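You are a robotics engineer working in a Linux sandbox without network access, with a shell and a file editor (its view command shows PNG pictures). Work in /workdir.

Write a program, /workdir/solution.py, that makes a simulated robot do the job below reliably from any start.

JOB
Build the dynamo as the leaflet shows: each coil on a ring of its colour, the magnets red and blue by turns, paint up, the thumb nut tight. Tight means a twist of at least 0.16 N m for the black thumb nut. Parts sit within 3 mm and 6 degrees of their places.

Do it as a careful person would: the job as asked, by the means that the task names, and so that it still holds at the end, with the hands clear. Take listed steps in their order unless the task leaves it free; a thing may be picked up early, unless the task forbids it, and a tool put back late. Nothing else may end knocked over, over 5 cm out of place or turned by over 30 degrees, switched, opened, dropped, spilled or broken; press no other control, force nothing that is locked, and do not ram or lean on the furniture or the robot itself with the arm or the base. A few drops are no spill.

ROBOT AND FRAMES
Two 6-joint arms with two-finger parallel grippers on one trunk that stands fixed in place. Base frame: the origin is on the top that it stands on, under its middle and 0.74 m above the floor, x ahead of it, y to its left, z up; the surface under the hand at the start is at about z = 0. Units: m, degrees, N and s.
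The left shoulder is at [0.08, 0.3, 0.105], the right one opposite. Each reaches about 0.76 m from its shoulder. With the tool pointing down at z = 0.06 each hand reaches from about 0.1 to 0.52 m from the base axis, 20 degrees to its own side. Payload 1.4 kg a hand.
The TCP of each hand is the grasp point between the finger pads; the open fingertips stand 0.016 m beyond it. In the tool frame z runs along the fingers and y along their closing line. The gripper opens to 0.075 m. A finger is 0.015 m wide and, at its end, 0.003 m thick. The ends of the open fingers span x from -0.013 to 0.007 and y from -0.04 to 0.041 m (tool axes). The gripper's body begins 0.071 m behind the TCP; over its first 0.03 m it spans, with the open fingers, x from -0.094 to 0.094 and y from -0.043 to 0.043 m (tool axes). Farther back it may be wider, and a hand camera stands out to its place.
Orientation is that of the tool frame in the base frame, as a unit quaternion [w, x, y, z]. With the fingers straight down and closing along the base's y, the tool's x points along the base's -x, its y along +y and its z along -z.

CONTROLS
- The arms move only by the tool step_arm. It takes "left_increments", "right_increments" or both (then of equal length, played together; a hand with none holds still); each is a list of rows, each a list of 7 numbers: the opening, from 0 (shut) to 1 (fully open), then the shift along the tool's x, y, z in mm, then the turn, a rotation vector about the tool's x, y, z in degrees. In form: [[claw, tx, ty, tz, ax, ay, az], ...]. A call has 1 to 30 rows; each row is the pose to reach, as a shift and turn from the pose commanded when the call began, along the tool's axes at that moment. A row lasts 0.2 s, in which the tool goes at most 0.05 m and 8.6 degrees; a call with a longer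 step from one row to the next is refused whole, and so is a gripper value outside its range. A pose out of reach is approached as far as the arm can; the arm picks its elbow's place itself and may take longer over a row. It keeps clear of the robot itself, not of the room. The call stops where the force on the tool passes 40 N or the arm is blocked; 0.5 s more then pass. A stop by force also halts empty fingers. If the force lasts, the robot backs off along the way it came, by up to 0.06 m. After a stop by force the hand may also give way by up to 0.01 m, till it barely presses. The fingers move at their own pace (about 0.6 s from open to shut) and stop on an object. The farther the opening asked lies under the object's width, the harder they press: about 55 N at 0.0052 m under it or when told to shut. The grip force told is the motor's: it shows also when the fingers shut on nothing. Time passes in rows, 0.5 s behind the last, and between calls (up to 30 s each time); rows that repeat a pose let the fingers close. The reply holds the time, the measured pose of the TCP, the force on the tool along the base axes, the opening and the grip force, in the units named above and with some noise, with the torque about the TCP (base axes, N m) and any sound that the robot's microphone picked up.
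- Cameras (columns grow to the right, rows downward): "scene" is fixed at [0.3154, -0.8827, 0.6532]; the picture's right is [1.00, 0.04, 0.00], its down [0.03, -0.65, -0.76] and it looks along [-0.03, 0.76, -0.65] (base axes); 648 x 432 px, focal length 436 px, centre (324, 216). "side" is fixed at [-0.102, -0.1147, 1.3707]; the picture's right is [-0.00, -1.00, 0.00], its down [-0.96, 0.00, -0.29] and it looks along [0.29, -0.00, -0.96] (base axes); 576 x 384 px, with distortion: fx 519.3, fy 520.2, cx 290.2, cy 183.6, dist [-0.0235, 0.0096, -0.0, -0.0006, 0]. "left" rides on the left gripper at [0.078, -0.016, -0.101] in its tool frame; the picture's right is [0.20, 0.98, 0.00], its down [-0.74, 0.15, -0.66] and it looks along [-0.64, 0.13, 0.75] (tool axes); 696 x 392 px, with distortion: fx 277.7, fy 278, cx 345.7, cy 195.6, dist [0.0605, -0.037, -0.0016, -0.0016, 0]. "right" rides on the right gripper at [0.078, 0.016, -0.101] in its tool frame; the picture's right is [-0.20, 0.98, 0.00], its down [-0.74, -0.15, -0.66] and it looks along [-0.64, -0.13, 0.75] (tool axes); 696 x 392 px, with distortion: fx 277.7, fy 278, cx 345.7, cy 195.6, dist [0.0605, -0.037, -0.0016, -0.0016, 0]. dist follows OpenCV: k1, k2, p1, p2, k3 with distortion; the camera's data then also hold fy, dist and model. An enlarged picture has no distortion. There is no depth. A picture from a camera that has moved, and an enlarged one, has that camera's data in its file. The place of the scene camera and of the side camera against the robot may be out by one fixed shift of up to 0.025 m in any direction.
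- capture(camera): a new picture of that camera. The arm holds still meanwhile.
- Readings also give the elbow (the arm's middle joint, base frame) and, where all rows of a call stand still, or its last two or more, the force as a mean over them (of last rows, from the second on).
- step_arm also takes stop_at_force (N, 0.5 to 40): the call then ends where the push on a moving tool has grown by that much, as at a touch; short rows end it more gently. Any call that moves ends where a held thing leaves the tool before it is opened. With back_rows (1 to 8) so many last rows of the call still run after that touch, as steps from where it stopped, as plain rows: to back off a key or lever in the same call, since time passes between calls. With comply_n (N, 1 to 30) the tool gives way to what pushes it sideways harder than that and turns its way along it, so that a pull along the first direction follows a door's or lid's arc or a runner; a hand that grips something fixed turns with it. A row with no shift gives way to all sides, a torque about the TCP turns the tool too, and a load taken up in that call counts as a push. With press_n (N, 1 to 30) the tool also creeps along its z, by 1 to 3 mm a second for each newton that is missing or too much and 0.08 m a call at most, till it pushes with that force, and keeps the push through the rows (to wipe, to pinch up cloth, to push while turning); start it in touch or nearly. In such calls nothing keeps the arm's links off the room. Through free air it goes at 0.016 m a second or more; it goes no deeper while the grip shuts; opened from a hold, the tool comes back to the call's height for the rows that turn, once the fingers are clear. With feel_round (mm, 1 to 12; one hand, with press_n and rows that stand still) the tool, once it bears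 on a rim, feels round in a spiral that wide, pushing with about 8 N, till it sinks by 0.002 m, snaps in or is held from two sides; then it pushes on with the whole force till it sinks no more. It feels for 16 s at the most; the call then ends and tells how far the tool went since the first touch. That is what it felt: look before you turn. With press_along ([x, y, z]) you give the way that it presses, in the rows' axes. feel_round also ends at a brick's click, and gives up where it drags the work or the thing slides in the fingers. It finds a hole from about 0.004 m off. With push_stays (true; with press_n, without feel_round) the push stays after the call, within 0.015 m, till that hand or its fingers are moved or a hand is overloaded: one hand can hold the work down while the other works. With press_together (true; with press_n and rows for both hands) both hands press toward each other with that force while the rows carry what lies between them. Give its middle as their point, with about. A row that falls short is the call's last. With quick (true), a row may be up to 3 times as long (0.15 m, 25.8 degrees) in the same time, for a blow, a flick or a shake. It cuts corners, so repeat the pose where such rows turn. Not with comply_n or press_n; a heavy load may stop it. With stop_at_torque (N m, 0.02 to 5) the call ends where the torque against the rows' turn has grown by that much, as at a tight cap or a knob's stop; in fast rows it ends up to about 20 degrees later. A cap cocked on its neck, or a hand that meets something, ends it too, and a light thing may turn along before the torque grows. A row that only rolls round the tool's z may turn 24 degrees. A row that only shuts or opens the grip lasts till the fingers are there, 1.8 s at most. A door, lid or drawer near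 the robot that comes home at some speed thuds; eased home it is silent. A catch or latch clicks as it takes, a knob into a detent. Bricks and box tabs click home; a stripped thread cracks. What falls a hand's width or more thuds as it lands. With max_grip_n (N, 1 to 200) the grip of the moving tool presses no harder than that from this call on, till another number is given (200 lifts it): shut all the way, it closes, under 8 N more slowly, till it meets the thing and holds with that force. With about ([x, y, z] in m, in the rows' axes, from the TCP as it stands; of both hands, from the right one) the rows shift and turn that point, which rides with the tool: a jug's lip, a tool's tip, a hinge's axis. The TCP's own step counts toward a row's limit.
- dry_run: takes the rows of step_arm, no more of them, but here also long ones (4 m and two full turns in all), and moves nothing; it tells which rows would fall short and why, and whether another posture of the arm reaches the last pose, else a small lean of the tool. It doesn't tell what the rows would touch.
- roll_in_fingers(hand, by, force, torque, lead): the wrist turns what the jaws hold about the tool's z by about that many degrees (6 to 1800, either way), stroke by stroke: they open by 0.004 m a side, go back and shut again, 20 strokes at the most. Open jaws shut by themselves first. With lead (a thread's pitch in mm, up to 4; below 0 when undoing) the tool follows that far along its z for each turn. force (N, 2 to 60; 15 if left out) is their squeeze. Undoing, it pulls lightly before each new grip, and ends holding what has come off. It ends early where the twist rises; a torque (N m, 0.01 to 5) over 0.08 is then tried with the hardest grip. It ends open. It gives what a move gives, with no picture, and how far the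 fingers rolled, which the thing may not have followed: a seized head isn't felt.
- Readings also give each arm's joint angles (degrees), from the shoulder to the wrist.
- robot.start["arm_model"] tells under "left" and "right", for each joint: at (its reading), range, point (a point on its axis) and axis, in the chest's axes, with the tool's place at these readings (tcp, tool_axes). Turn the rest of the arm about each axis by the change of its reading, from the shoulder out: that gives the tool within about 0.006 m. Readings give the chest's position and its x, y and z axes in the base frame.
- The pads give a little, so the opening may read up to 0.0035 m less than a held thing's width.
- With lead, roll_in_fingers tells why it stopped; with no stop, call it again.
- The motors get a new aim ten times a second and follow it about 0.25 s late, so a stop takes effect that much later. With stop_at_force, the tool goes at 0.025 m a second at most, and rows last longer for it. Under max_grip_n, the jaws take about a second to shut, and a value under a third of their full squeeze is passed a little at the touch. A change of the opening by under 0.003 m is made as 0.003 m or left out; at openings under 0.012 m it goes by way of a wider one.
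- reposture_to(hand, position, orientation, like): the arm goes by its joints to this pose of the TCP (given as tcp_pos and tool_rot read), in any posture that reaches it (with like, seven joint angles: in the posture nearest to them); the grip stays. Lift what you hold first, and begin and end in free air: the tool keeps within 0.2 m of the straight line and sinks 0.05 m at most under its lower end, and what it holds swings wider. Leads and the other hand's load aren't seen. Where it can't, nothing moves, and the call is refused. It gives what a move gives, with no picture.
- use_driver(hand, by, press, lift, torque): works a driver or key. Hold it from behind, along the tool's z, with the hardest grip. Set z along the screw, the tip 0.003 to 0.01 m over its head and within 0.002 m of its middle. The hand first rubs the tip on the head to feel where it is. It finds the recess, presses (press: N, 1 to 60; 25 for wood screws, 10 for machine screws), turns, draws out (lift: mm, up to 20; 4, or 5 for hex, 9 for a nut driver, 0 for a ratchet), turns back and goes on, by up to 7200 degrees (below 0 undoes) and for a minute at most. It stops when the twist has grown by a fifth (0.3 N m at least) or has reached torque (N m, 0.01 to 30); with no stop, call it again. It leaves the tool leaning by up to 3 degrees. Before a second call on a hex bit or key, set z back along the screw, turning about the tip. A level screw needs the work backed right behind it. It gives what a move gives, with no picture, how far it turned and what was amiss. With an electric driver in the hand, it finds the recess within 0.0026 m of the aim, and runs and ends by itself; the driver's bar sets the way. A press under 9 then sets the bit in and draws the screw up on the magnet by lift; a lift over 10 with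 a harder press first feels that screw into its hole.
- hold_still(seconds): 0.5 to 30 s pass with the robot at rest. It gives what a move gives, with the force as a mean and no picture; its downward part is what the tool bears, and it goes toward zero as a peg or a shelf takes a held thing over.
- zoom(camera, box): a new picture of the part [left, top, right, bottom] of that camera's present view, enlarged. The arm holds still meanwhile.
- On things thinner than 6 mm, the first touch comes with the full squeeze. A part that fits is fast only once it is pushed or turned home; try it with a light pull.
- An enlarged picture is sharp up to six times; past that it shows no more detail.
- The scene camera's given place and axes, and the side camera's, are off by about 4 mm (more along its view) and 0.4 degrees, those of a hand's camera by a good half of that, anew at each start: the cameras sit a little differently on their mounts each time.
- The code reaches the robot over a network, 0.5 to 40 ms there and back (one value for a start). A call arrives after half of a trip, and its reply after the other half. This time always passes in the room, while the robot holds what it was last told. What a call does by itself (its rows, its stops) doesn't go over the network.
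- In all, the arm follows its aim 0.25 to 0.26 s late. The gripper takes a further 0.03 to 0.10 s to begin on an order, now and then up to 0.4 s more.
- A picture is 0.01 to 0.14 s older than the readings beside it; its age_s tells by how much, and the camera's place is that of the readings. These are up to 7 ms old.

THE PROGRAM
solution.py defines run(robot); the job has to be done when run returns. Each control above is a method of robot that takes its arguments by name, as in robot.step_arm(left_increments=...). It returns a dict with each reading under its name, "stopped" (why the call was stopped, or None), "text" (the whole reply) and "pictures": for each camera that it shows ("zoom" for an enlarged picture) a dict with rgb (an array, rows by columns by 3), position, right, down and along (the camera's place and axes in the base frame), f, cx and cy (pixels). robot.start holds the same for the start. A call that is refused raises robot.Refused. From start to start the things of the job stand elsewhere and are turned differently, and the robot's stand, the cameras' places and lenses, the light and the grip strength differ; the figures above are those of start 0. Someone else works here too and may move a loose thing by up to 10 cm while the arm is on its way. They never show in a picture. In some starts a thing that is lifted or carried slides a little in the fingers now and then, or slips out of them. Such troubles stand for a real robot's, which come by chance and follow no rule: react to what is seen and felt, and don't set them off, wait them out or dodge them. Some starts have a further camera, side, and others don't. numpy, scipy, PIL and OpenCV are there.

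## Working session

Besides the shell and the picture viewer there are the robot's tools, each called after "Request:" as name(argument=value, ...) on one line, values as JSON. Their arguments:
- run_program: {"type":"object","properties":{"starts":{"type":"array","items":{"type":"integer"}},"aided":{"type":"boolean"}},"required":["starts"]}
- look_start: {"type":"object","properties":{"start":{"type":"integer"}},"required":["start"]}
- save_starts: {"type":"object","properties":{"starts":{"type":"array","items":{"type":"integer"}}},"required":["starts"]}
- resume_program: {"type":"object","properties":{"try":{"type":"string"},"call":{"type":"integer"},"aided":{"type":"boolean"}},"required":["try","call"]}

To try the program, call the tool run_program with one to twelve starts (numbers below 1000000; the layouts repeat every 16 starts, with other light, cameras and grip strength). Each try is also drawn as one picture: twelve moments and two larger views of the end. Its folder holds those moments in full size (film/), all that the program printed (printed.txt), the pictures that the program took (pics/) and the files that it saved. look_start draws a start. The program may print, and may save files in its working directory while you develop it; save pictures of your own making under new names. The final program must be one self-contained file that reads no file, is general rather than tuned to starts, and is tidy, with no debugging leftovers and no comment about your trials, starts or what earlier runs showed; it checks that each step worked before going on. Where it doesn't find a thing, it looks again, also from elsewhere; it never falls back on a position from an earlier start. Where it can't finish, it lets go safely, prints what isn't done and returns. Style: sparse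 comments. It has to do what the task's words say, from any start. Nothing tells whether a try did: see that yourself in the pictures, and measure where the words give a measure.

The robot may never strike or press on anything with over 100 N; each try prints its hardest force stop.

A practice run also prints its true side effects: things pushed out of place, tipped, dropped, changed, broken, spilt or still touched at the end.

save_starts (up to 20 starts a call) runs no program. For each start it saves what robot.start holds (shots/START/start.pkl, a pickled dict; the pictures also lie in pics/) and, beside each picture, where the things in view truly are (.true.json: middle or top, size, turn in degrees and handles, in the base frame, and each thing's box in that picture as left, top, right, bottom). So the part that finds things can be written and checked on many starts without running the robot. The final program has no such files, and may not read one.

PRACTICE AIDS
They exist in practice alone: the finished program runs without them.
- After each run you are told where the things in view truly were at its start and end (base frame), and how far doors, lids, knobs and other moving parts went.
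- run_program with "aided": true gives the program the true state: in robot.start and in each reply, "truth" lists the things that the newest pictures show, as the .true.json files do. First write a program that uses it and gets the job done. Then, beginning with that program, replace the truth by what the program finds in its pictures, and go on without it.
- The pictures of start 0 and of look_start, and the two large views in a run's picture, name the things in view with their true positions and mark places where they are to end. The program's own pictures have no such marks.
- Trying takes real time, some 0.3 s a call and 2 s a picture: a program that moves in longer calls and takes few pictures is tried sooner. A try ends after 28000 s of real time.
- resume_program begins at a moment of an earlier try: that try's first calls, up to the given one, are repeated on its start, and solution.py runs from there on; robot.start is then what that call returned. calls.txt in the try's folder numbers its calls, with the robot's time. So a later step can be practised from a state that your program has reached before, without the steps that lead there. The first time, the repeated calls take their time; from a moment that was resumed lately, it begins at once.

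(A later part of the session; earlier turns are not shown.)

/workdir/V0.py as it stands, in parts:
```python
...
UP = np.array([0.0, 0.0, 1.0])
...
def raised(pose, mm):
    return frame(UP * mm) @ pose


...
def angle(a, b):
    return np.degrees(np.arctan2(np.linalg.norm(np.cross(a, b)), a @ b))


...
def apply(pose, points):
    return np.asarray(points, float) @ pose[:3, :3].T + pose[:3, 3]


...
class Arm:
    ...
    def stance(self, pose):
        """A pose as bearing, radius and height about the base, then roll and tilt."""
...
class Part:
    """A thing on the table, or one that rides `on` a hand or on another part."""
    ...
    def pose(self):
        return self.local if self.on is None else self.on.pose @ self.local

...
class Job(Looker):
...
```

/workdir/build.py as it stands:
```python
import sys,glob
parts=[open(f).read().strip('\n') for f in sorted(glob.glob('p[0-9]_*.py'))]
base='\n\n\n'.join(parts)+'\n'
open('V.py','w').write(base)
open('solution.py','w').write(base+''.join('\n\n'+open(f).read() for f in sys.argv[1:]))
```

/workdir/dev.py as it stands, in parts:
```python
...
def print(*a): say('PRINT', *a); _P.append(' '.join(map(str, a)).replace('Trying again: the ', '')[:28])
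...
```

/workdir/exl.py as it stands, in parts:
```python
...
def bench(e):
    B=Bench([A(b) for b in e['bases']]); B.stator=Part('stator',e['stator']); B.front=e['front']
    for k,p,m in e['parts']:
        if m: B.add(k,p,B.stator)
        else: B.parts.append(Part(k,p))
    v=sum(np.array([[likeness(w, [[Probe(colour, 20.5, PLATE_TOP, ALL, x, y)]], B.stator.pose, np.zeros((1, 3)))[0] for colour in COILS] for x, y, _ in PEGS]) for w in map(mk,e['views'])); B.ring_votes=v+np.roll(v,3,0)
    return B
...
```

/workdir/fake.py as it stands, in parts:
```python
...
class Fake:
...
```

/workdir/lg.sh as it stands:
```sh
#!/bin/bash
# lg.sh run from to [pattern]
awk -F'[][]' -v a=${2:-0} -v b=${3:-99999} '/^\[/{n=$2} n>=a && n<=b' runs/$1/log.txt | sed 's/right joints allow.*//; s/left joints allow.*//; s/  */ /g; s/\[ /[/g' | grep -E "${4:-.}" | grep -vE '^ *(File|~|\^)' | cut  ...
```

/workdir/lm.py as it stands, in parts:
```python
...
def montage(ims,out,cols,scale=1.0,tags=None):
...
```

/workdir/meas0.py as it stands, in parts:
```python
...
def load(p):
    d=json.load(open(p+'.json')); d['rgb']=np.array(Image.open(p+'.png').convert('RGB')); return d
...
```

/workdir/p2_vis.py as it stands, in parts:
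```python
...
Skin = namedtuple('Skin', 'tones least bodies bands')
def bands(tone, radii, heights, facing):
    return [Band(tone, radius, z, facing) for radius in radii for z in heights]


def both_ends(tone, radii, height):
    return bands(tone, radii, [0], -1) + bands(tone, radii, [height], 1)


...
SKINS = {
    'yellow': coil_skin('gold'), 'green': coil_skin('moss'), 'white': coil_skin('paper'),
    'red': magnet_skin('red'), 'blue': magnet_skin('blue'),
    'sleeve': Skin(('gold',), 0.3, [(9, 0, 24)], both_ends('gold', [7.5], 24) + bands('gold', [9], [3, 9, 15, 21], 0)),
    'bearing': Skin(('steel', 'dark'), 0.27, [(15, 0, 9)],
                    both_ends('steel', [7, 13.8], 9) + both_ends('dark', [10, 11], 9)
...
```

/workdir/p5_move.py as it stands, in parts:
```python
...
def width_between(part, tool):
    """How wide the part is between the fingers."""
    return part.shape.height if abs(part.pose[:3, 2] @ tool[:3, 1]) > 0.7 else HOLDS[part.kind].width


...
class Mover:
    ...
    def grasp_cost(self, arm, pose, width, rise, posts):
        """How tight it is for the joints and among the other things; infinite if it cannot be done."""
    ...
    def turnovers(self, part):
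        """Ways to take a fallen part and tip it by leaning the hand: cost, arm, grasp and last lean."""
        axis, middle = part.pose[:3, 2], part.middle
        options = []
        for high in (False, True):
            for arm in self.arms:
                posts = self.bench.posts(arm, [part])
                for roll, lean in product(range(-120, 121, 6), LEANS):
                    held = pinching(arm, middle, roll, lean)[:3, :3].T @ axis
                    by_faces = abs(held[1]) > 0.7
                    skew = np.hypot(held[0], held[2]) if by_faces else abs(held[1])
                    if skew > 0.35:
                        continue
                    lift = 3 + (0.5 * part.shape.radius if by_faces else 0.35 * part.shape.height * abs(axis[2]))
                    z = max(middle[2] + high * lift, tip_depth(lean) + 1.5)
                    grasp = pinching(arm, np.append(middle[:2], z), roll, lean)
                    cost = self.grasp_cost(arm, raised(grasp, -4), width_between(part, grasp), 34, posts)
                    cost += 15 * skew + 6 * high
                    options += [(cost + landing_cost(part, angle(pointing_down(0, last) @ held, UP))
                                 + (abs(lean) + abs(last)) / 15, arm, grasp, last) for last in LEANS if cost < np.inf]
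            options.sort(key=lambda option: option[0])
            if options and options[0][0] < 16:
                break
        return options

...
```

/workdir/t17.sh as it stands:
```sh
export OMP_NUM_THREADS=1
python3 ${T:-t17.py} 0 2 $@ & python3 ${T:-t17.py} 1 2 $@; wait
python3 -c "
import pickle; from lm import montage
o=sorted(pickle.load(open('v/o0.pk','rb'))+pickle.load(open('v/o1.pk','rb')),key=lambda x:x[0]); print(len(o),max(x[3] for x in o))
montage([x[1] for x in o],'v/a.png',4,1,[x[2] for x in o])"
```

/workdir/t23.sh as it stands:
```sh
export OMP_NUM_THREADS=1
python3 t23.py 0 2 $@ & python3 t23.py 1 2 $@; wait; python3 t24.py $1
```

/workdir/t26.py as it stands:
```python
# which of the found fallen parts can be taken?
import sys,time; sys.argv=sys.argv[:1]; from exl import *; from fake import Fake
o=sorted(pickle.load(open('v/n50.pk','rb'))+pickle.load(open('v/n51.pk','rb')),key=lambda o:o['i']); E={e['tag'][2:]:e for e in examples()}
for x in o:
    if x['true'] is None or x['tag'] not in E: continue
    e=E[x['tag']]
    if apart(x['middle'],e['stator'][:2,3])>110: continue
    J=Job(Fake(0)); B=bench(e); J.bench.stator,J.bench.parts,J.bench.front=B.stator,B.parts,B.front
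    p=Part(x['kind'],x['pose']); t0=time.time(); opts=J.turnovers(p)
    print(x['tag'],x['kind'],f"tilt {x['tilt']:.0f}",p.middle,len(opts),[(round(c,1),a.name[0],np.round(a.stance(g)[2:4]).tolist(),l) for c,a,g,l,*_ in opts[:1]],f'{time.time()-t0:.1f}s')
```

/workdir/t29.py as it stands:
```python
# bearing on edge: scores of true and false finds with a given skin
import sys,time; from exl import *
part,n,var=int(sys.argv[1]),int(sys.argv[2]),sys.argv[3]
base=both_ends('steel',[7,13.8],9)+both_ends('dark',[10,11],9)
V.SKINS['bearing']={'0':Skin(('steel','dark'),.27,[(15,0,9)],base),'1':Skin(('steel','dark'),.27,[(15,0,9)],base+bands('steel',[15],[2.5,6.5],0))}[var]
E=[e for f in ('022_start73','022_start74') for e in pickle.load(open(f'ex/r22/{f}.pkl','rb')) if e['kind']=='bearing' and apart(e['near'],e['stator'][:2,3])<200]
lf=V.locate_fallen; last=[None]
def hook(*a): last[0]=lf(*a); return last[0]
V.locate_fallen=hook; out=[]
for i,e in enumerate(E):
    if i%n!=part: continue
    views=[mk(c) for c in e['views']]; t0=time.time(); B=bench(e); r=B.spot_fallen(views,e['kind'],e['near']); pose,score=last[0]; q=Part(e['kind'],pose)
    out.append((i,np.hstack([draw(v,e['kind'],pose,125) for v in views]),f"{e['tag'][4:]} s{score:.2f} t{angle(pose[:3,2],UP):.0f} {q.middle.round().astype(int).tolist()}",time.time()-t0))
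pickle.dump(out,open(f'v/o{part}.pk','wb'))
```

View /workdir/v/a.png

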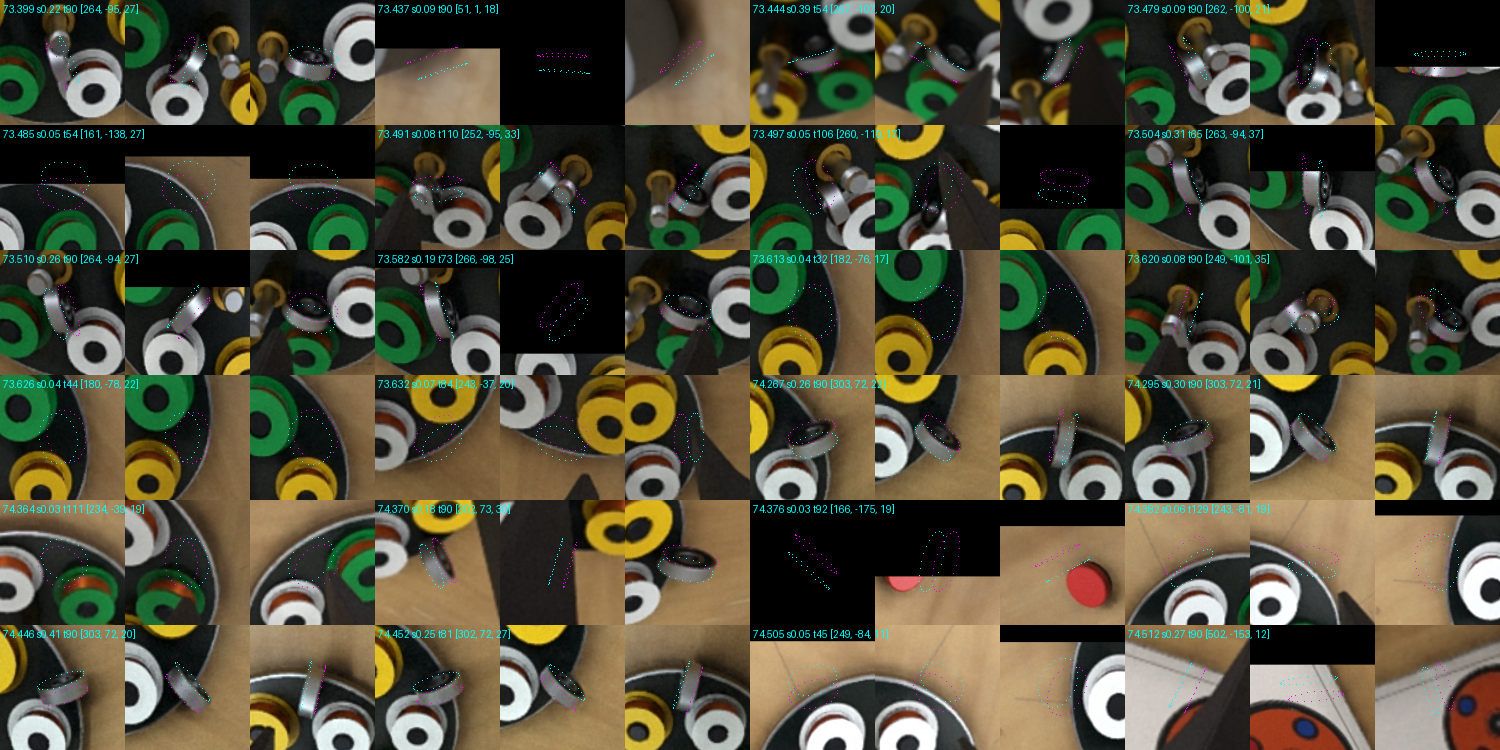

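```bash
cd /workdir; cat t24.py; cat > v/pa.py <<'E'
SKINS['bearing']=Skin(('steel','dark'),.27,[(15,0,9)],both_ends('steel',[7,13.8],9)+both_ends('dark',[10,11],9))
E
cat > v/pb.py <<'E'
SKINS['bearing']=Skin(('steel','dark'),.27,[(15,0,9)],both_ends('steel',[7,13.8],9)+both_ends('dark',[10,11],9)+bands('steel',[15],[4.5],0))
E
PATCH=v/pa.py bash t23.sh pa bearing | tail -3; PATCH=v/pb.py bash t23.sh pb bearing | tail -3
sed -i "s/,'1':Skin/,'2':Skin(('steel','dark'),.27,[(15,0,9)],base+bands('steel',[15],[4.5],0)),'1':Skin/" t29.py
for v in 0 2; do T=t29.py bash t17.sh $v; python3 -c "
import pickle
o=sorted(pickle.load(open('v/o0.pk','rb'))+pickle.load(open('v/o1.pk','rb')),key=lambda x:x[0]); print(' | '.join(x[2] for x in o))"; done
python3 - <<'E'
import pickle; from lm import montage
ims=[];tags=[]
for name in('pa','pb'):
    o=[x for k in '01' for x in pickle.load(open(f'v/{name}{k}.pk','rb'))]
    for x in sorted([x for x in o if x['true'] is None],key=lambda x:-x['score'])[:8]+[x for x in o if x['true'] is not None][:12]: ims.append(x['im']); tags.append(f"{name} {x['tag']} {'-' if x['true'] is None else '+'} {x['score']:.2f} {x['middle'].round()}")
montage(ims,'v/a.png',4,1,tags)
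E
```

```text
import sys,pickle,numpy as np,os; from lm import montage
def ld(n): return sorted(pickle.load(open(f'v/{n}0.pk','rb'))+pickle.load(open(f'v/{n}1.pk','rb')),key=lambda o:o['i'])
o=ld(sys.argv[1]); ref={x['tag']:x['middle'] for x in ld('base') if x['true'] is not None}; bad=[]
for kinds in (('yellow','green','white'),('red','blue'),('sleeve',),('bearing',),('nut',),('rotor',)):
    P=[];W=[];N=[]
    for x in o:
        if x['kind'] not in kinds: continue
        if x['true'] is None: N.append(x); continue
        t=ref[x['tag']] if isinstance(x['true'],str) else np.array(x['true'])
        (P if np.linalg.norm(x['middle']-t)<(12 if x['kind']=='rotor' else 7) else W).append(x)
    if not P+W+N: continue
    P.sort(key=lambda x:x['score']); N.sort(key=lambda x:-x['score'])
    f=lambda L,n:' '.join(f"{x['tag']}{x['kind'][0]}:{x['score']*100:.0f}" for x in L[:n])
    print(kinds[0],len(P),'pos',f(P,7),'median',round(np.median([x['score'] for x in P]),2)); print('   wrong',f(W,9)); print('   neg',len(N),f(N,7))
    bad+=P[:2]+W+N[:3]
montage([x['im'] for x in bad],'v/a.png',4,1,[f"{x['tag']} {x['kind']} {'-' if x['true'] is None else '+'} s{x['score']:.2f} t{x['tilt']:.0f} {x['middle'].round().astype(int).tolist()}" for x in bad])
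bearing 7 pos 7_52.262b:34 4_6.4b:34 7_56.769b:35 4_0.6b:37 4_10.4b:38 7_56.779b:47 4_7.4b:73 median 0.37
   wrong 7_49.409b:29 7_61.297b:15 7_61.495b:9
   neg 28 7_59.269b:15 7_56.574b:14 7_56.262b:14 7_50.394b:13 7_56.254b:13 7_56.491b:13 7_61.387b:12
bearing 8 pos 7_49.409b:23 7_52.262b:24 7_56.769b:28 4_6.4b:29 4_0.6b:33 4_10.4b:33 7_56.779b:41 median 0.31
   wrong 7_61.297b:5 7_61.495b:6
   neg 28 7_59.269b:38 7_56.184b:33 7_56.254b:29 7_56.438b:28 7_61.466b:28 7_61.453b:26 7_56.574b:24
24 2.8241281509399414
73.399 s0.16 t102 [261, -101, 34] | 73.437 s0.18 t126 [242, -39, 30] | 73.444 s0.14 t90 [262, -101, 28] | 73.479 s0.10 t85 [262, -122, 40] | 73.485 s0.07 t90 [177, -155, 24] | 73.491 s0.10 t71 [254, -90, 27] | 73.497 s0.09 t99 [264, -119, 38] | 73.504 s0.15 t102 [252, -98, 32] | 73.510 s0.18 t63 [254, -101, 41] | 73.582 s0.16 t90 [269, -102, 17] | 73.613 s0.08 t90 [167, -95, 20] | 73.620 s0.12 t110 [254, -91, 27] | 73.626 s0.07 t90 [166, -97, 23] | 73.632 s0.12 t90 [242, -45, 38] | 74.267 s0.16 t90 [302, 72, 26] | 74.295 s0.18 t90 [302, 71, 24] | 74.364 s0.08 t111 [227, -44, 21] | 74.370 s0.18 t90 [302, 72, 30] | 74.376 s0.07 t90 [237, -56, 22] | 74.382 s0.09 t90 [296, 56, 42] | 74.446 s0.21 t90 [301, 72, 28] | 74.452 s0.18 t90 [302, 71, 27] | 74.505 s0.11 t90 [296, 58, 37] | 74.512 s0.13 t90 [504, 77, 15]
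24 2.8419747352600098
73.399 s0.20 t90 [263, -101, 18] | 73.437 s0.18 t50 [244, -32, 31] | 73.444 s0.38 t126 [269, -105, 19] | 73.479 s0.09 t90 [262, -104, 16] | 73.485 s0.06 t60 [164, -139, 23] | 73.491 s0.09 t79 [245, -37, 23] | 73.497 s0.06 t104 [260, -110, 17] | 73.504 s0.34 t67 [265, -100, 27] | 73.510 s0.25 t105 [267, -97, 24] | 73.582 s0.17 t71 [268, -97, 26] | 73.613 s0.05 t145 [180, -79, 23] | 73.620 s0.08 t90 [246, -37, 19] | 73.626 s0.04 t138 [178, -83, 30] | 73.632 s0.09 t93 [244, -37, 19] | 74.267 s0.24 t79 [306, 71, 18] | 74.295 s0.27 t100 [304, 71, 18] | 74.364 s0.05 t90 [229, -43, 23] | 74.370 s0.19 t90 [303, 72, 29] | 74.376 s0.04 t116 [287, -79, 24] | 74.382 s0.04 t126 [231, -58, 30] | 74.446 s0.37 t90 [302, 72, 23] | 74.452 s0.23 t97 [303, 71, 24] | 74.505 s0.09 t90 [300, 59, 37] | 74.512 s0.25 t90 [498, -146, 15]
```

View /workdir/v/a.png

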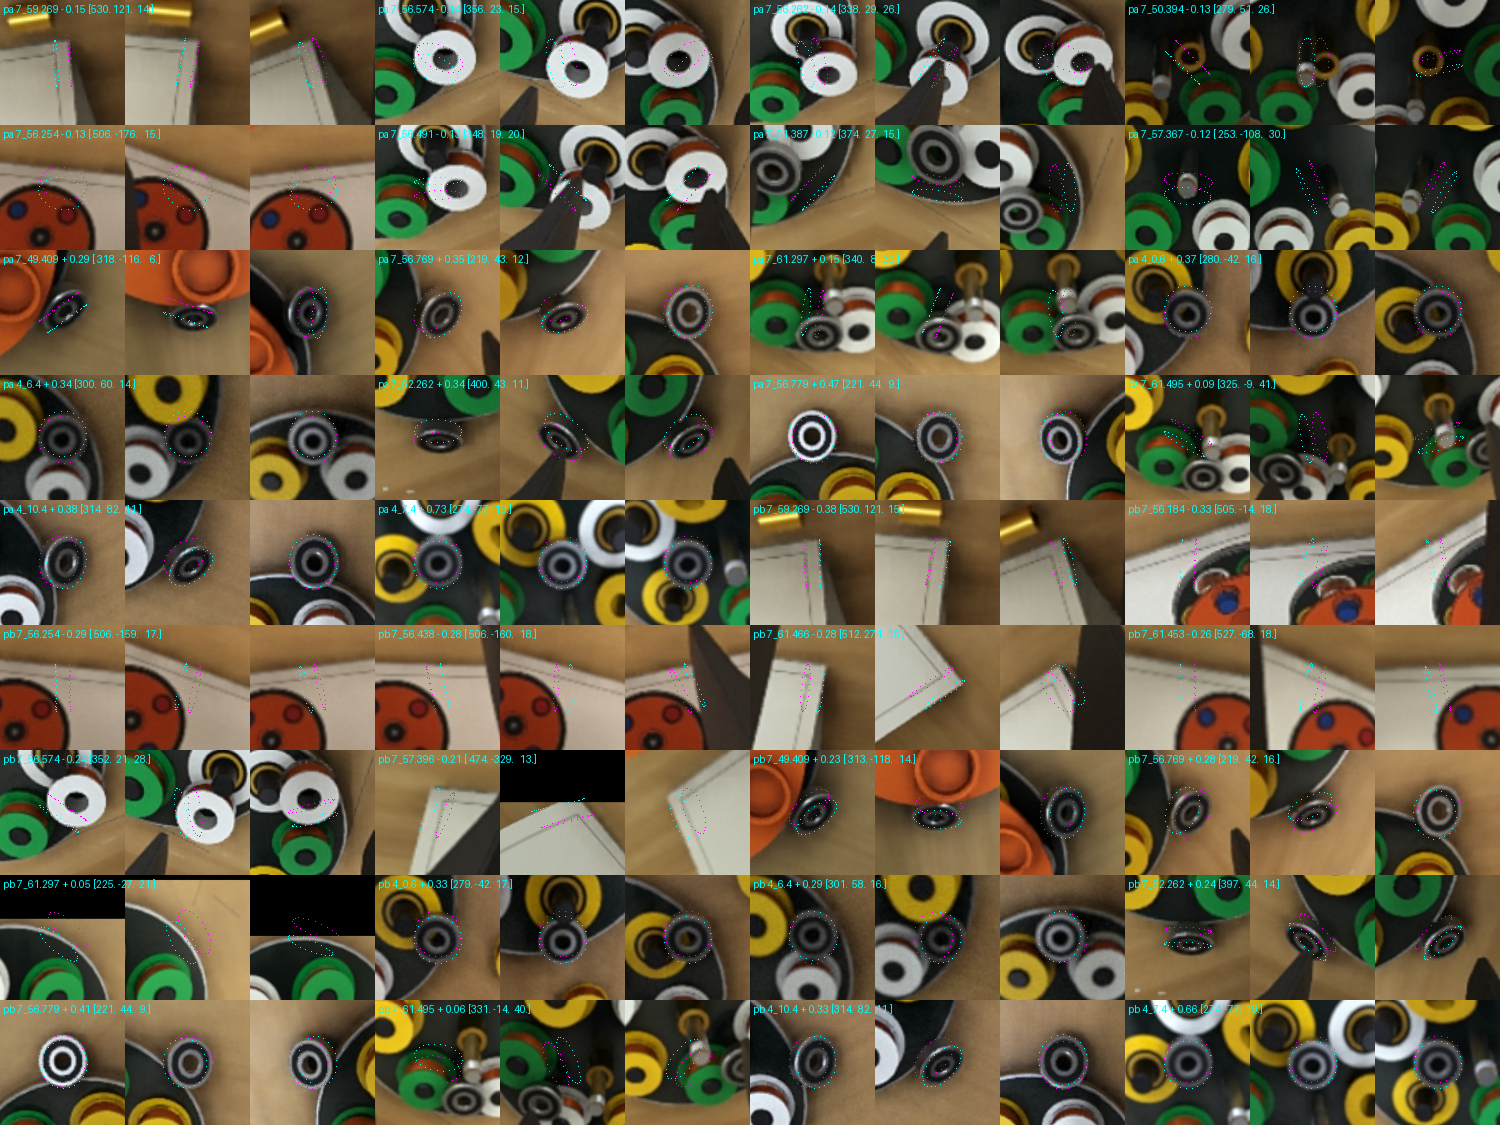

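```bash
cd /workdir; cp bak/10/p2_vis.py bak/10/p4_bench.py .; python3 build.py; cat x_slip.py; ls v/*.pk; export OMP_NUM_THREADS=1; bash t23.sh cur | tail -20; sed -i "s#v/n50.pk#v/cur0.pk#; s#v/n51.pk#v/cur1.pk#" t26.py
```

```text
# dev: let parts fall during the carry, unknown to the program
_ins0 = Job.insert
_DONE = []
def _ins1(J, arm, seat, tool):
    part = arm.load
    if not hasattr(J, 'rng'): J.rng = np.random.default_rng(int(J.stator.place[1] * 1e6) % 99991)
    rng = J.rng
    if len(_DONE) < 4 and _DONE.count(part.kind) < 1 and rng.random() < (0.3 if part.kind in COILS + MAGNETS else 0.25):
        _DONE.append(part.kind)
        goal = apply(seat.on.pose, seat.place)
        spot = part.place + (goal - part.place) * rng.uniform(0.35, 0.95)
        near = apart(spot, J.stator.place) - part.shape.radius
        spot[2] = 20 + (85 if near < 30 else 65 if near < 110 else 45)
        lean = rng.uniform(0, 25)
        pose = frame(spot, pointing_down(bearing_of(spot - arm.base) + rng.uniform(-40, 40), lean))
        J.travel(arm, pose)
        say('SLIP', part.kind, part.middle, 'lean', lean)
        _P.append(f'*{part.kind}')
        arm.grip(arm.width + 12); arm.grip(0.0)
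        arm.check_hold()
    return _ins0(J, arm, seat, tool)
Job.insert = _ins1
# cap the run, and leave the nut out
_send0 = Arm.send
_CAP = [0]
def _send1(arm, rows, **k):
    _send0(arm, rows, **k)
    if not _CAP[0] and _REC and isinstance(_REC[-1][2], dict) and _REC[-1][2]['clock'] > 1250:
        _CAP[0] = 1; raise GiveUp('CAP')
Arm.send = _send1
_mount0 = Job.mount
def _mount1(J, kind, seat):
    if kind == 'nut': raise GiveUp('OK to nut')
    return _mount0(J, kind, seat)
Job.mount = _mount1
_sf0 = Bench.spot_fallen
def _sf1(B, views, kind, near):
    r = _sf0(B, views, kind, near)
    say('<< spot_fallen', kind, near, *((r.middle, 'tilt', angle(r.pose[:3, 2], UP), 'doubt', r.doubt) if r else ('none',)))
    return r
Bench.spot_fallen = _sf1
v/base0.pk
v/base1.pk
v/n20.pk
v/n21.pk
v/n30.pk
v/n31.pk
v/n40.pk
v/n41.pk
v/n50.pk
v/n51.pk
v/new0.pk
v/new1.pk
v/new10.pk
v/new11.pk
v/o0.pk
v/o1.pk
v/old0.pk
v/old1.pk
v/pa0.pk
v/pa1.pk
v/pb0.pk
v/pb1.pk
yellow 33 pos 7_56.339w:18 4_7.6g:20 7_62.360y:27 7_50.168g:28 7_56.574w:29 7_56.157w:32 7_62.274y:32 median 0.42
   wrong 
   neg 83 7_56.262w:27 7_56.491w:24 7_61.608w:23 7_56.254w:17 7_56.438w:17 7_56.106w:14 7_56.484w:14
red 16 pos 7_54.395r:35 7_54.627r:36 7_54.497r:36 4_0.7b:44 7_54.524r:46 4_6.5b:53 4_7.5r:58 median 0.62
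   wrong 4_11.0b:70 4_11.1b:32 4_4.0r:72 4_4.1r:51 4_7.1b:24
   neg 48 7_56.779b:20 7_56.769b:20 7_56.769r:20 7_54.214b:17 7_56.484b:17 7_56.82r:16 7_61.234r:15
sleeve 18 pos 7_50.394s:20 7_50.268s:26 4_10.2s:29 7_57.453s:40 7_54.214s:56 7_54.223s:58 7_54.247s:59 median 0.63
   wrong 4_0.4s:47
   neg 27 7_57.420s:38 7_61.608s:26 7_61.694s:26 7_56.82s:17 7_56.106s:13 7_57.367s:6 7_50.316s:6
bearing 9 pos 7_61.297b:22 7_49.409b:34 7_52.262b:35 4_6.4b:39 7_56.769b:42 4_10.4b:46 4_0.6b:52 median 0.42
   wrong 7_61.495b:17
   neg 28 7_56.184b:21 7_50.168b:19 7_61.234b:18 7_61.426b:18 7_61.387b:18 7_56.574b:18 7_62.154b:17
nut 4 pos 4_4.2n:66 4_0.2n:67 4_6.0n:67 4_13.2n:77 median 0.67
   wrong 4_10.0n:68
   neg 25 7_61.297n:51 7_62.360n:51 7_56.409n:50 7_54.223n:50 7_61.495n:48 7_60.474n:48 7_53.162n:48
rotor 8 pos 4_10.7r:25 4_7.7r:33 7_49.332r:34 7_52.321r:35 7_56.841r:35 4_0.9r:39 4_6.7r:42 median 0.35
   wrong 
   neg 2 7_61.608r:9 7_61.694r:9
```

```bash
cd /workdir; export OMP_NUM_THREADS=1; python3 t26.py > v/new.txt & (mkdir -p /tmp/old; cp *.py /tmp/old/; cd /tmp/old; ln -sfn /workdir/ex ex; ln -sfn /workdir/v v; ln -sfn /workdir/shots shots; ln -sfn /workdir/runs runs; cp /workdir/V0.py V.py; python3 t26.py > /workdir/v/old.txt); wait; paste -d'\n' v/old.txt v/new.txt | cut -c1-130
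```

```text
7_49.409 bearing tilt 134 [ 314.5 -119.2   11.2] 275 [(np.float64(7.4), 'r', [22.0, 54.0], 31)] 0.6s
7_49.409 bearing tilt 134 [ 314.5 -119.2   11.2] 550 [(np.float64(10.9), 'r', [27.0, 54.0], 38)] 1.1s
7_50.117 yellow tilt 153 [259.6 138.3  16.5] 2618 [(np.float64(2.3), 'l', [28.0, -36.0], -25)] 1.2s
7_50.117 yellow tilt 153 [259.6 138.3  16.5] 1386 [(np.float64(2.6), 'l', [27.0, -42.0], -18)] 1.1s
7_50.168 green tilt 33 [205.1  76.1  28.6] 1199 [(np.float64(9.6), 'r', [39.0, -24.0], -4)] 1.2s
7_50.168 green tilt 33 [205.1  76.1  28.6] 715 [(np.float64(12.1), 'r', [40.0, -24.0], -18)] 1.1s
7_50.268 sleeve tilt 29 [276.3  58.   28.5] 1276 [(np.float64(11.3), 'r', [39.0, -24.0], -4)] 1.3s
7_50.268 sleeve tilt 29 [276.3  58.   28.5] 935 [(np.float64(11.4), 'l', [39.0, 84.0], -18)] 1.2s
7_50.394 sleeve tilt 153 [275.8  55.6  26.7] 946 [(np.float64(12.7), 'l', [38.0, 78.0], -11)] 0.9s
7_50.394 sleeve tilt 153 [275.8  55.6  26.7] 638 [(np.float64(13.9), 'r', [38.0, -24.0], -11)] 1.3s
7_52.262 bearing tilt 154 [401.   43.   10.2] 550 [(np.float64(6.7), 'r', [21.0, 108.0], -25)] 0.8s
7_52.262 bearing tilt 154 [401.   43.   10.2] 308 [(np.float64(6.7), 'r', [21.0, 108.0], -25)] 1.0s
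7_53.162 white tilt 25 [249.6 169.7  15.3] 1331 [(np.float64(2.3), 'l', [26.0, -30.0], -11)] 0.9s
7_53.162 white tilt 25 [249.6 169.7  15.3] 528 [(np.float64(3.8), 'l', [26.0, -30.0], -11)] 0.8s
7_54.395 red tilt 16 [256.2 -30.6  45.3] 1518 [(np.float64(10.7), 'r', [55.0, 24.0], 10)] 1.6s
7_54.395 red tilt 16 [256.2 -30.6  45.3] 44 [(np.float64(15.3), 'l', [56.0, -36.0], 10)] 1.5s
7_54.497 red tilt 25 [253.2 -30.1  49.7] 3751 [(np.float64(6.2), 'r', [60.0, -119.0], 3)] 1.5s
7_54.497 red tilt 25 [253.2 -30.1  49.7] 2200 [(np.float64(6.2), 'r', [60.0, -120.0], 10)] 1.0s
7_54.524 red tilt 24 [254.2 -29.6  46.1] 1925 [(np.float64(10.1), 'r', [55.0, 24.0], 10)] 1.5s
7_54.524 red tilt 24 [254.2 -29.6  46.1] 572 [(np.float64(13.1), 'l', [57.0, -30.0], 17)] 1.0s
7_54.627 red tilt 27 [254.3 -30.7  49.7] 3410 [(np.float64(10.9), 'r', [61.0, 114.0], -4)] 1.0s
7_54.627 red tilt 27 [254.3 -30.7  49.7] 2090 [(np.float64(12.0), 'r', [61.0, 102.0], -4)] 0.9s
7_56.73 green tilt 32 [387.6   8.2  18.7] 2211 [(np.float64(3.0), 'l', [30.0, -114.0], -25)] 0.8s
7_56.73 green tilt 32 [387.6   8.2  18.7] 1936 [(np.float64(3.0), 'l', [30.0, -114.0], -25)] 0.7s
7_56.106 green tilt 30 [386.1   7.5  21.1] 2464 [(np.float64(2.7), 'l', [32.0, 60.0], 31)] 0.9s
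7_56.106 green tilt 30 [386.1   7.5  21.1] 2354 [(np.float64(2.7), 'l', [32.0, 60.0], 31)] 0.7s
7_56.157 white tilt 0 [350.1  32.   21.4] 1936 [(np.float64(4.4), 'r', [32.0, -12.0], 3)] 1.5s
7_56.157 white tilt 0 [350.1  32.   21.4] 1265 [(np.float64(4.4), 'r', [32.0, -12.0], 3)] 1.5s
7_56.339 white tilt 6 [349.8  30.4  22. ] 1474 [(np.float64(5.7), 'l', [33.0, 84.0], 3)] 1.6s
7_56.339 white tilt 6 [349.8  30.4  22. ] 1034 [(np.float64(5.7), 'l', [33.0, 84.0], 3)] 1.5s
7_56.409 white tilt 0 [349.1  30.4  22.2] 1331 [(np.float64(4.4), 'r', [33.0, -96.0], 3)] 1.5s
7_56.409 white tilt 0 [349.1  30.4  22.2] 924 [(np.float64(4.4), 'r', [33.0, -96.0], 3)] 1.5s
7_56.574 white tilt 180 [349.4  33.4  22.7] 2948 [(np.float64(4.4), 'r', [34.0, 0.0], 3)] 1.6s
7_56.574 white tilt 180 [349.4  33.4  22.7] 1903 [(np.float64(4.4), 'r', [34.0, 0.0], 3)] 1.5s
7_56.769 bearing tilt 151 [219.4  42.8  12.9] 2200 [(np.float64(2.2), 'r', [23.0, 72.0], 10)] 0.9s
7_56.769 bearing tilt 151 [219.4  42.8  12.9] 759 [(np.float64(4.2), 'l', [22.0, 18.0], 3)] 0.8s
7_56.779 bearing tilt 33 [221.2  44.5  10. ] 913 [(np.float64(4.2), 'l', [21.0, 24.0], -11)] 0.8s
7_56.779 bearing tilt 33 [221.2  44.5  10. ] 352 [(np.float64(12.7), 'l', [21.0, 24.0], -25)] 0.8s
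7_56.841 rotor tilt 19 [338.3 -99.6  39.5] 5291 [(np.float64(1.8), 'r', [50.0, -101.0], 3)] 1.3s
7_56.841 rotor tilt 19 [338.3 -99.6  39.5] 5280 [(np.float64(1.8), 'r', [50.0, -101.0], 3)] 1.3s
7_57.186 white tilt 90 [ 234.9 -137.    30.5] 2002 [(np.float64(17.5), 'r', [39.0, -6.0], -32)] 1.4s
7_57.186 white tilt 90 [ 234.9 -137.    30.5] 1870 [(np.float64(17.5), 'r', [39.0, -6.0], -32)] 1.5s
7_60.50 green tilt 0 [304.4 -60.6  20.4] 2024 [(np.float64(4.4), 'r', [31.0, -60.0], 3)] 1.5s
7_60.50 green tilt 0 [304.4 -60.6  20.4] 1749 [(np.float64(4.4), 'r', [31.0, -42.0], 3)] 2.3s
7_60.56 green tilt 180 [303.4 -61.2  19.9] 1958 [(np.float64(3.0), 'r', [31.0, -36.0], -11)] 1.6s
7_60.56 green tilt 180 [303.4 -61.2  19.9] 1606 [(np.float64(4.5), 'r', [31.0, -30.0], -4)] 2.4s
7_60.333 sleeve tilt 90 [289.5 -99.8  20.1] 1782 [(np.float64(25.2), 'r', [38.0, 103.0], 3)] 1.5s
7_60.333 sleeve tilt 90 [289.5 -99.8  20.1] 1034 [(np.float64(26.1), 'r', [31.0, -78.0], 3)] 1.9s
7_60.474 sleeve tilt 90 [ 290.5 -100.4   19.6] 2387 [(np.float64(22.3), 'r', [31.0, -72.0], 3)] 1.7s
7_60.474 sleeve tilt 90 [ 290.5 -100.4   19.6] 1485 [(np.float64(22.3), 'r', [31.0, -72.0], 3)] 1.6s
7_61.297 bearing tilt 0 [346.6  19.7  34.6] 5390 [(np.float64(0.4), 'r', [46.0, -66.0], 3)] 1.5s
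7_61.297 bearing tilt 0 [346.6  19.7  34.6] 2354 [(np.float64(1.9), 'r', [46.0, -78.0], 3)] 2.3s
7_61.495 bearing tilt 90 [248.6 -54.6  16.2] 561 [(np.float64(15.4), 'r', [25.0, -25.0], -32)] 0.8s
7_61.495 bearing tilt 90 [248.6 -54.6  16.2] 484 [(np.float64(22.2), 'l', [29.0, 91.0], -32)] 1.8s
7_62.154 green tilt 39 [308.4  66.4  27.8] 352 [(np.float64(13.2), 'l', [38.0, -36.0], -4)] 0.6s
7_62.154 green tilt 39 [308.4  66.4  27.8] 1815 [(np.float64(10.5), 'r', [47.0, -108.0], -32)] 1.8s
7_62.274 yellow tilt 90 [327.4  -3.6  28.9] 1177 [(np.float64(17.1), 'l', [42.0, -120.0], 38)] 1.4s
7_62.274 yellow tilt 90 [327.4  -3.6  28.9] 33 [(np.float64(37.9), 'r', [50.0, -113.0], -4)] 1.9s
7_62.360 yellow tilt 90 [328.1  -5.1  27.3] 638 [(np.float64(23.1), 'l', [40.0, 73.0], -32)] 1.2s
7_62.360 yellow tilt 90 [328.1  -5.1  27.3] 77 [(np.float64(30.5), 'l', [40.0, 79.0], -32)] 1.1s
```

```bash
cd /workdir; python3 - <<'E'
def sub(f,a,b,n=1):
    s=open(f).read(); assert s.count(a)>=1,(f,a); open(f,'w').write(s.replace(a,b) if n==0 else s.replace(a,b,n))
sub('p5_move.py',"""                    cost = self.grasp_cost(arm, raised(grasp, -4), width_between(part, grasp), 34, posts)
                    cost += 15 * skew + 6 * high
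""","""                    width = width_between(part, grasp)
                    cost = min(self.grasp_cost(arm, raised(grasp, -4), width, 34, posts),
                               self.grasp_cost(arm, grasp, width, 30, posts) + 9) + 15 * skew + 6 * high
""")
E
python3 build.py; export OMP_NUM_THREADS=1; python3 t26.py | cut -c1-130 | grep "54\.\|62\.\|56.779"
cat > t30.py <<'E'
import sys; sys.argv=sys.argv[:1]; from exl import *; from fake import Fake
import V0
for e in pickle.load(open('ex/r22/022_start64.pkl','rb')):
    for M in (V0,V):
        J=M.Job(Fake(0)); B=bench(e); J.bench.stator,J.bench.parts,J.bench.front=B.stator,B.parts,B.front
        p=Part(e['kind'],e['old']); opts=J.turnovers(p)
        print(e['tag'],M.__name__,p.middle,round(angle(p.pose[:3,2],UP)),[(round(float(c),1),a.name[0],np.round(a.stance(g)[2:4]).tolist(),'tip z',round(apply(g,(0,0,16))[2]),l) for c,a,g,l,*_ in opts[:1]])
E
python3 t30.py; W=200 ./lg.sh 022_start64 355 420 | cut -c1-200 | grep -v "step [rl] [0-9][0-9] " | head -50
```

```text
7_49.409 bearing tilt 134 [ 314.5 -119.2   11.2] 957 [(np.float64(10.9), 'r', [27.0, 54.0], 38)] 1.5s
7_54.395 red tilt 16 [256.2 -30.6  45.3] 1518 [(np.float64(15.3), 'l', [56.0, -36.0], 10)] 3.6s
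7_54.497 red tilt 25 [253.2 -30.1  49.7] 3751 [(np.float64(6.2), 'r', [60.0, -120.0], 10)] 2.1s
7_54.524 red tilt 24 [254.2 -29.6  46.1] 1925 [(np.float64(13.1), 'l', [57.0, -30.0], 17)] 2.4s
7_54.627 red tilt 27 [254.3 -30.7  49.7] 3410 [(np.float64(12.0), 'r', [61.0, 102.0], -4)] 2.5s
7_56.779 bearing tilt 33 [221.2  44.5  10. ] 913 [(np.float64(12.7), 'l', [21.0, 24.0], -25)] 1.3s
7_61.495 bearing tilt 90 [248.6 -54.6  16.2] 1562 [(np.float64(22.2), 'l', [29.0, 91.0], -32)] 2.8s
7_62.154 green tilt 39 [308.4  66.4  27.8] 2816 [(np.float64(10.5), 'r', [47.0, -108.0], -32)] 1.9s
7_62.274 yellow tilt 90 [327.4  -3.6  28.9] 1177 [(np.float64(26.1), 'l', [42.0, -120.0], 38)] 2.5s
7_62.360 yellow tilt 90 [328.1  -5.1  27.3] 638 [(np.float64(30.5), 'l', [40.0, 79.0], -32)] 2.6s
022_64.365 V0 [ 304.4 -168.3   45.9] 27 [(14.2, 'r', [57.0, -12.0], 'tip z', 41, -32)]
022_64.365 V [ 304.4 -168.3   45.9] 27 [(14.5, 'r', [57.0, -24.0], 'tip z', 41, -18)]
022_64.381 V0 [ 302.  -169.6   47.5] 22 [(3.5, 'r', [58.0, -18.0], 'tip z', 42, -18)]
022_64.381 V [ 302.  -169.6   47.5] 22 [(12.5, 'r', [58.0, -18.0], 'tip z', 42, -18)]
022_64.397 V0 [ 301.7 -169.5   47.7] 39 [(3.3, 'r', [59.0, 54.0], 'tip z', 43, -32)]
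022_64.397 V [ 301.7 -169.5   47.7] 39 [(12.3, 'r', [59.0, 54.0], 'tip z', 43, -32)]
022_64.478 V0 [ 301.7 -170.    46.4] 0 [(10.4, 'r', [57.0, -84.0], 'tip z', 41, 3)]
022_64.478 V [ 301.7 -170.    46.4] 0 [(10.4, 'r', [57.0, -84.0], 'tip z', 41, 3)]
022_64.484 V0 [ 303.4 -169.8   47.7] 28 [(4.9, 'r', [59.0, -18.0], 'tip z', 43, -25)]
022_64.484 V [ 303.4 -169.8   47.7] 28 [(13.9, 'r', [59.0, -18.0], 'tip z', 43, -25)]
022_64.508 V0 [ 300.3 -171.3   48.9] 32 [(3.0, 'r', [59.0, -65.0], 'tip z', 44, 10)]
022_64.508 V [ 300.3 -171.3   48.9] 32 [(12.0, 'r', [59.0, -65.0], 'tip z', 44, 10)]
022_64.514 V0 [ 304.1 -169.2   46.8] 27 [(11.1, 'r', [58.0, -36.0], 'tip z', 42, -25)]
022_64.514 V [ 304.1 -169.2   46.8] 27 [(9.9, 'r', [66.0, -12.0], 'tip z', 50, -25)]
022_64.595 V0 [ 301.9 -170.8   45.9] 0 [(10.4, 'r', [57.0, -72.0], 'tip z', 41, 3)]
022_64.595 V [ 301.9 -170.8   45.9] 0 [(10.4, 'r', [57.0, -72.0], 'tip z', 41, 3)]
022_64.601 V0 [ 302.7 -171.1   45.9] 30 [(8.4, 'r', [64.0, 0.0], 'tip z', 49, -11)]
022_64.601 V [ 302.7 -171.1   45.9] 30 [(9.5, 'r', [63.0, 6.0], 'tip z', 49, 3)]
[355] step r 1 [0.16 0. 0. 0. 0. 0. 0. ] -> [288. -168. 86.] F [-0.4 0.4 0. ] w 12.0 t 454.4 
[356] step r 2 [0.16 -4.05 0.08 -14.44 -0. -0. -0. ] -> [287.8 -167.5 99.3] F [-0.7 0.5 -0.8] w 12.0 t 455.3 
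[357] step r 5 [1. -39.62 39.79 -26.71 -0.97 15.68 -3.27] -> [288.3 -117.8 136.2] F [-1.9 -1.8 -1.3] w 74.9 t 456.8 
[358] << sight rotor [307.99 -114.84 35.96] tilt [0.15 0.01] yaw -8.3 q 0.86 n 579 moved 0.66
[359] << see_in_seat right blue seat(rotor,[0. 55. 4.]) fit([308.49 -115.26 35.95] tilt [0.1 -0.06] yaw -8.4 q 0.86/0.86 n 579)
[359] >> examine blue [296.55 -171.61 69.32]
[360] step r 3 [1. 42.48 -36.81 -0.64 0.5 0.22 8.58] -> [279. -171.9 135.9] F [2.6 2. 1.6] w 74.9 t 459.6 
[365] << spot_fallen blue [296.55 -171.61 69.32] [304.45 -168.26 45.91] tilt 26.99 doubt 0.47
[365] << examine = blue@[307.9 -167.1 38.8]
[365] >> turn_over blue@[307.9 -167.1 38.8]
[366] step r 9 [0.53 -23.46 7.47 39.82 3.85 10.37 -44.02] -> [302.2 -161.5 96.4] F [-3. -1.6 -0.3] w 41.1 t 480.7 
[367] step r 5 [0.53 -6.62 -0.43 35.86 -0.06 0.26 -0.66] {'stop_at_force': 22} -> [302.2 -162.6 61. ] F [-0.8 -0.2 1.3] w 41.1 t 482.8 
[368] step r 1 [0.53 -0.58 0.79 2.25 -0. 0. -0. ] -> [302.2 -162. 58.3] F [-1.1 -0.1 1.3] w 41.1 t 483.5 
[369] step r 1 [0. 0. 0. 0. 0. 0. 0.] {'max_grip_n': 30.0} -> [302.5 -161.8 57.8] F [4. 1.7 1. ] w 31.4 t 484.8 
[369] !! turn_over Trouble the fingers missed the blue magnet
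[369] PRINT Trying again: the fingers missed the blue magnet.
[369] >> free_hand
[370] step r 1 [0. 0. 0. 0. 0. 0. 0.] -> [302.3 -162. 57.8] F [3.5 0.7 0.8] w 31.4 t 485.5 
[371] step r 1 [0.58 0. 0. 0. 0. 0. 0. ] -> [301.8 -162.1 57.6] F [2. 0.7 -0.7] w 43.4 t 486.4 
[372] step r 5 [0.58 8.43 0.83 -42.76 0. 0. -0. ] -> [302.3 -161.8 99.3] F [0.3 -0.2 -1.8] w 43.4 t 487.9 
[374] << sight rotor [308.65 -114.91 36.13] tilt [0.07 0. ] yaw -7.6 q 0.86 n 595 moved 0.93
[375] << see_in_seat right blue seat(rotor,[0. 55. 4.]) fit([309.47 -115.29 36.36] tilt [0.04 -0.13] yaw -7.7 q 0.86/0.86 n 595)
[375] >> examine blue [296.55 -171.61 69.32]
[376] step r 9 [1. 53.98 12.41 0.16 0.72 -0.68 51.3 ] -> [280.5 -173.8 136.3] F [-1.7 0.3 -0.8] w 75.0 t 494.5 
[381] << spot_fallen blue [296.55 -171.61 69.32] [301.98 -169.64 47.46] tilt 22.41 doubt 0.47
[381] << examine = blue@[304.9 -168.9 40.1]
[381] >> turn_over blue@[304.9 -168.9 40.1]
[382] step r 5 [0.53 -19.58 3.73 38.44 -0.7 -2.89 -14.36] -> [297. -163.9 98.5] F [1.1 0.2 0.7] w 40.0 t 514.7 
[383] step r 5 [0.53 1.68 -0.49 36.81 0.26 -0.16 -0.66] {'stop_at_force': 22} -> [297.2 -162.8 63.2] F [0. -0.9 1.3] w 40.0 t 516.8 
[384] step r 1 [0.53 0.08 -0.82 2.65 -0. -0. -0. ] -> [297.1 -163.6 60. ] F [0.9 0.6 1.8] w 40.0 t 517.5 
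[385] step r 1 [0. 0. 0. 0. 0. 0. 0.] {'max_grip_n': 30.0} -> [296.4 -163.7 58.6] F [2.4 0.7 1.3] w 31.4 t 519.0 
[385] !! turn_over Trouble the fingers missed the blue magnet
[385] PRINT Trying again: the fingers missed the blue magnet.
[385] >> free_hand
[386] step r 1 [0. 0. 0. 0. 0. 0. 0.] -> [296.4 -163.7 58.6] F [2.6 1. 0.4] w 31.4 t 519.7 
[387] step r 1 [0.58 0. 0. 0. 0. 0. 0. ] -> [297. -164.3 58.7] F [-1.8 -1. -0.3] w 43.4 t 520.6 
[388] step r 5 [0.58 -1.95 0.54 -42.42 0. 0. 0. ] -> [297.6 -164.4 99.7] F [-0.8 -0.5 -1.7] w 43.4 t 522.1 
[389] step r 4 [1. 20.04 54.74 -36.94 0.05 3.07 -7.56] -> [286.1 -107.3 136.2] F [-2.7 -1.8 -1.1] w 75.0 t 523.5 
[390] << sight rotor [306.97 -114.33 35.69] tilt [0.04 0.18] yaw -7.9 q 0.87 n 615 moved 0.58
[391] << see_in_seat right blue seat(rotor,[0. 55. 4.]) fit([306.53 -114.49 35.37] tilt [-0.03 0.26] yaw -7.9 q 0.87/0.87 n 615)
[391] >> examine blue [296.55 -171.61 69.32]
[392] step r 7 [1. 2.96 -66.67 0.31 -0.49 0.42 -34.36] -> [279.4 -173.4 136. ] F [1.3 0.8 0. ] w 75.0 t 527.1 
[397] << spot_fallen blue [296.55 -171.61 69.32] [301.74 -169.49 47.7 ] tilt 39.19 doubt 0.47
[397] << examine = blue@[302.3 -164.5 41.5]
[400] step r 6 [0.19 132.89 -28.27 1.44 0.48 0.18 -27.13] -> [330.8 -399.4 151.9] F [1.7 -1. 0.8] w 15.2 t 550.7 
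[402] step r 6 [0.19 130.27 -30.27 2.79 0.52 -0.25 -27.26] -> [346.1 -266.7 150. ] F [2.5 -0.1 1. ] w 15.2 t 553.9 
[404] step r 6 [0.19 131.37 -29.59 0.35 0.09 -0.02 -27.19] -> [299.7 -140.1 150.9] F [-0.3 -0.1 0. ] w 15.2 t 556.5 
[406] step r 9 [0.19 -160.93 -123.39 -1.9 -0.2 -0.54 -45.85] -> [290.1 -342.4 151.4] F [3.4 -0.3 1.1] w 15.2 t 564.1 
[410] step l 6 [0.19 78.06 -50.36 1.69 0.25 -0.1 -27.04] -> [263.5 99.4 148. ] F [-1. -0.1 -0.3] w 13.6 t 574.7 
[412] step l 6 [0.19 127.88 -38.24 1.64 0.13 -0.11 -27.58] -> [330. 214.1 148.2] F [0. -0.8 0.9] w 13.6 t 578.7 
```

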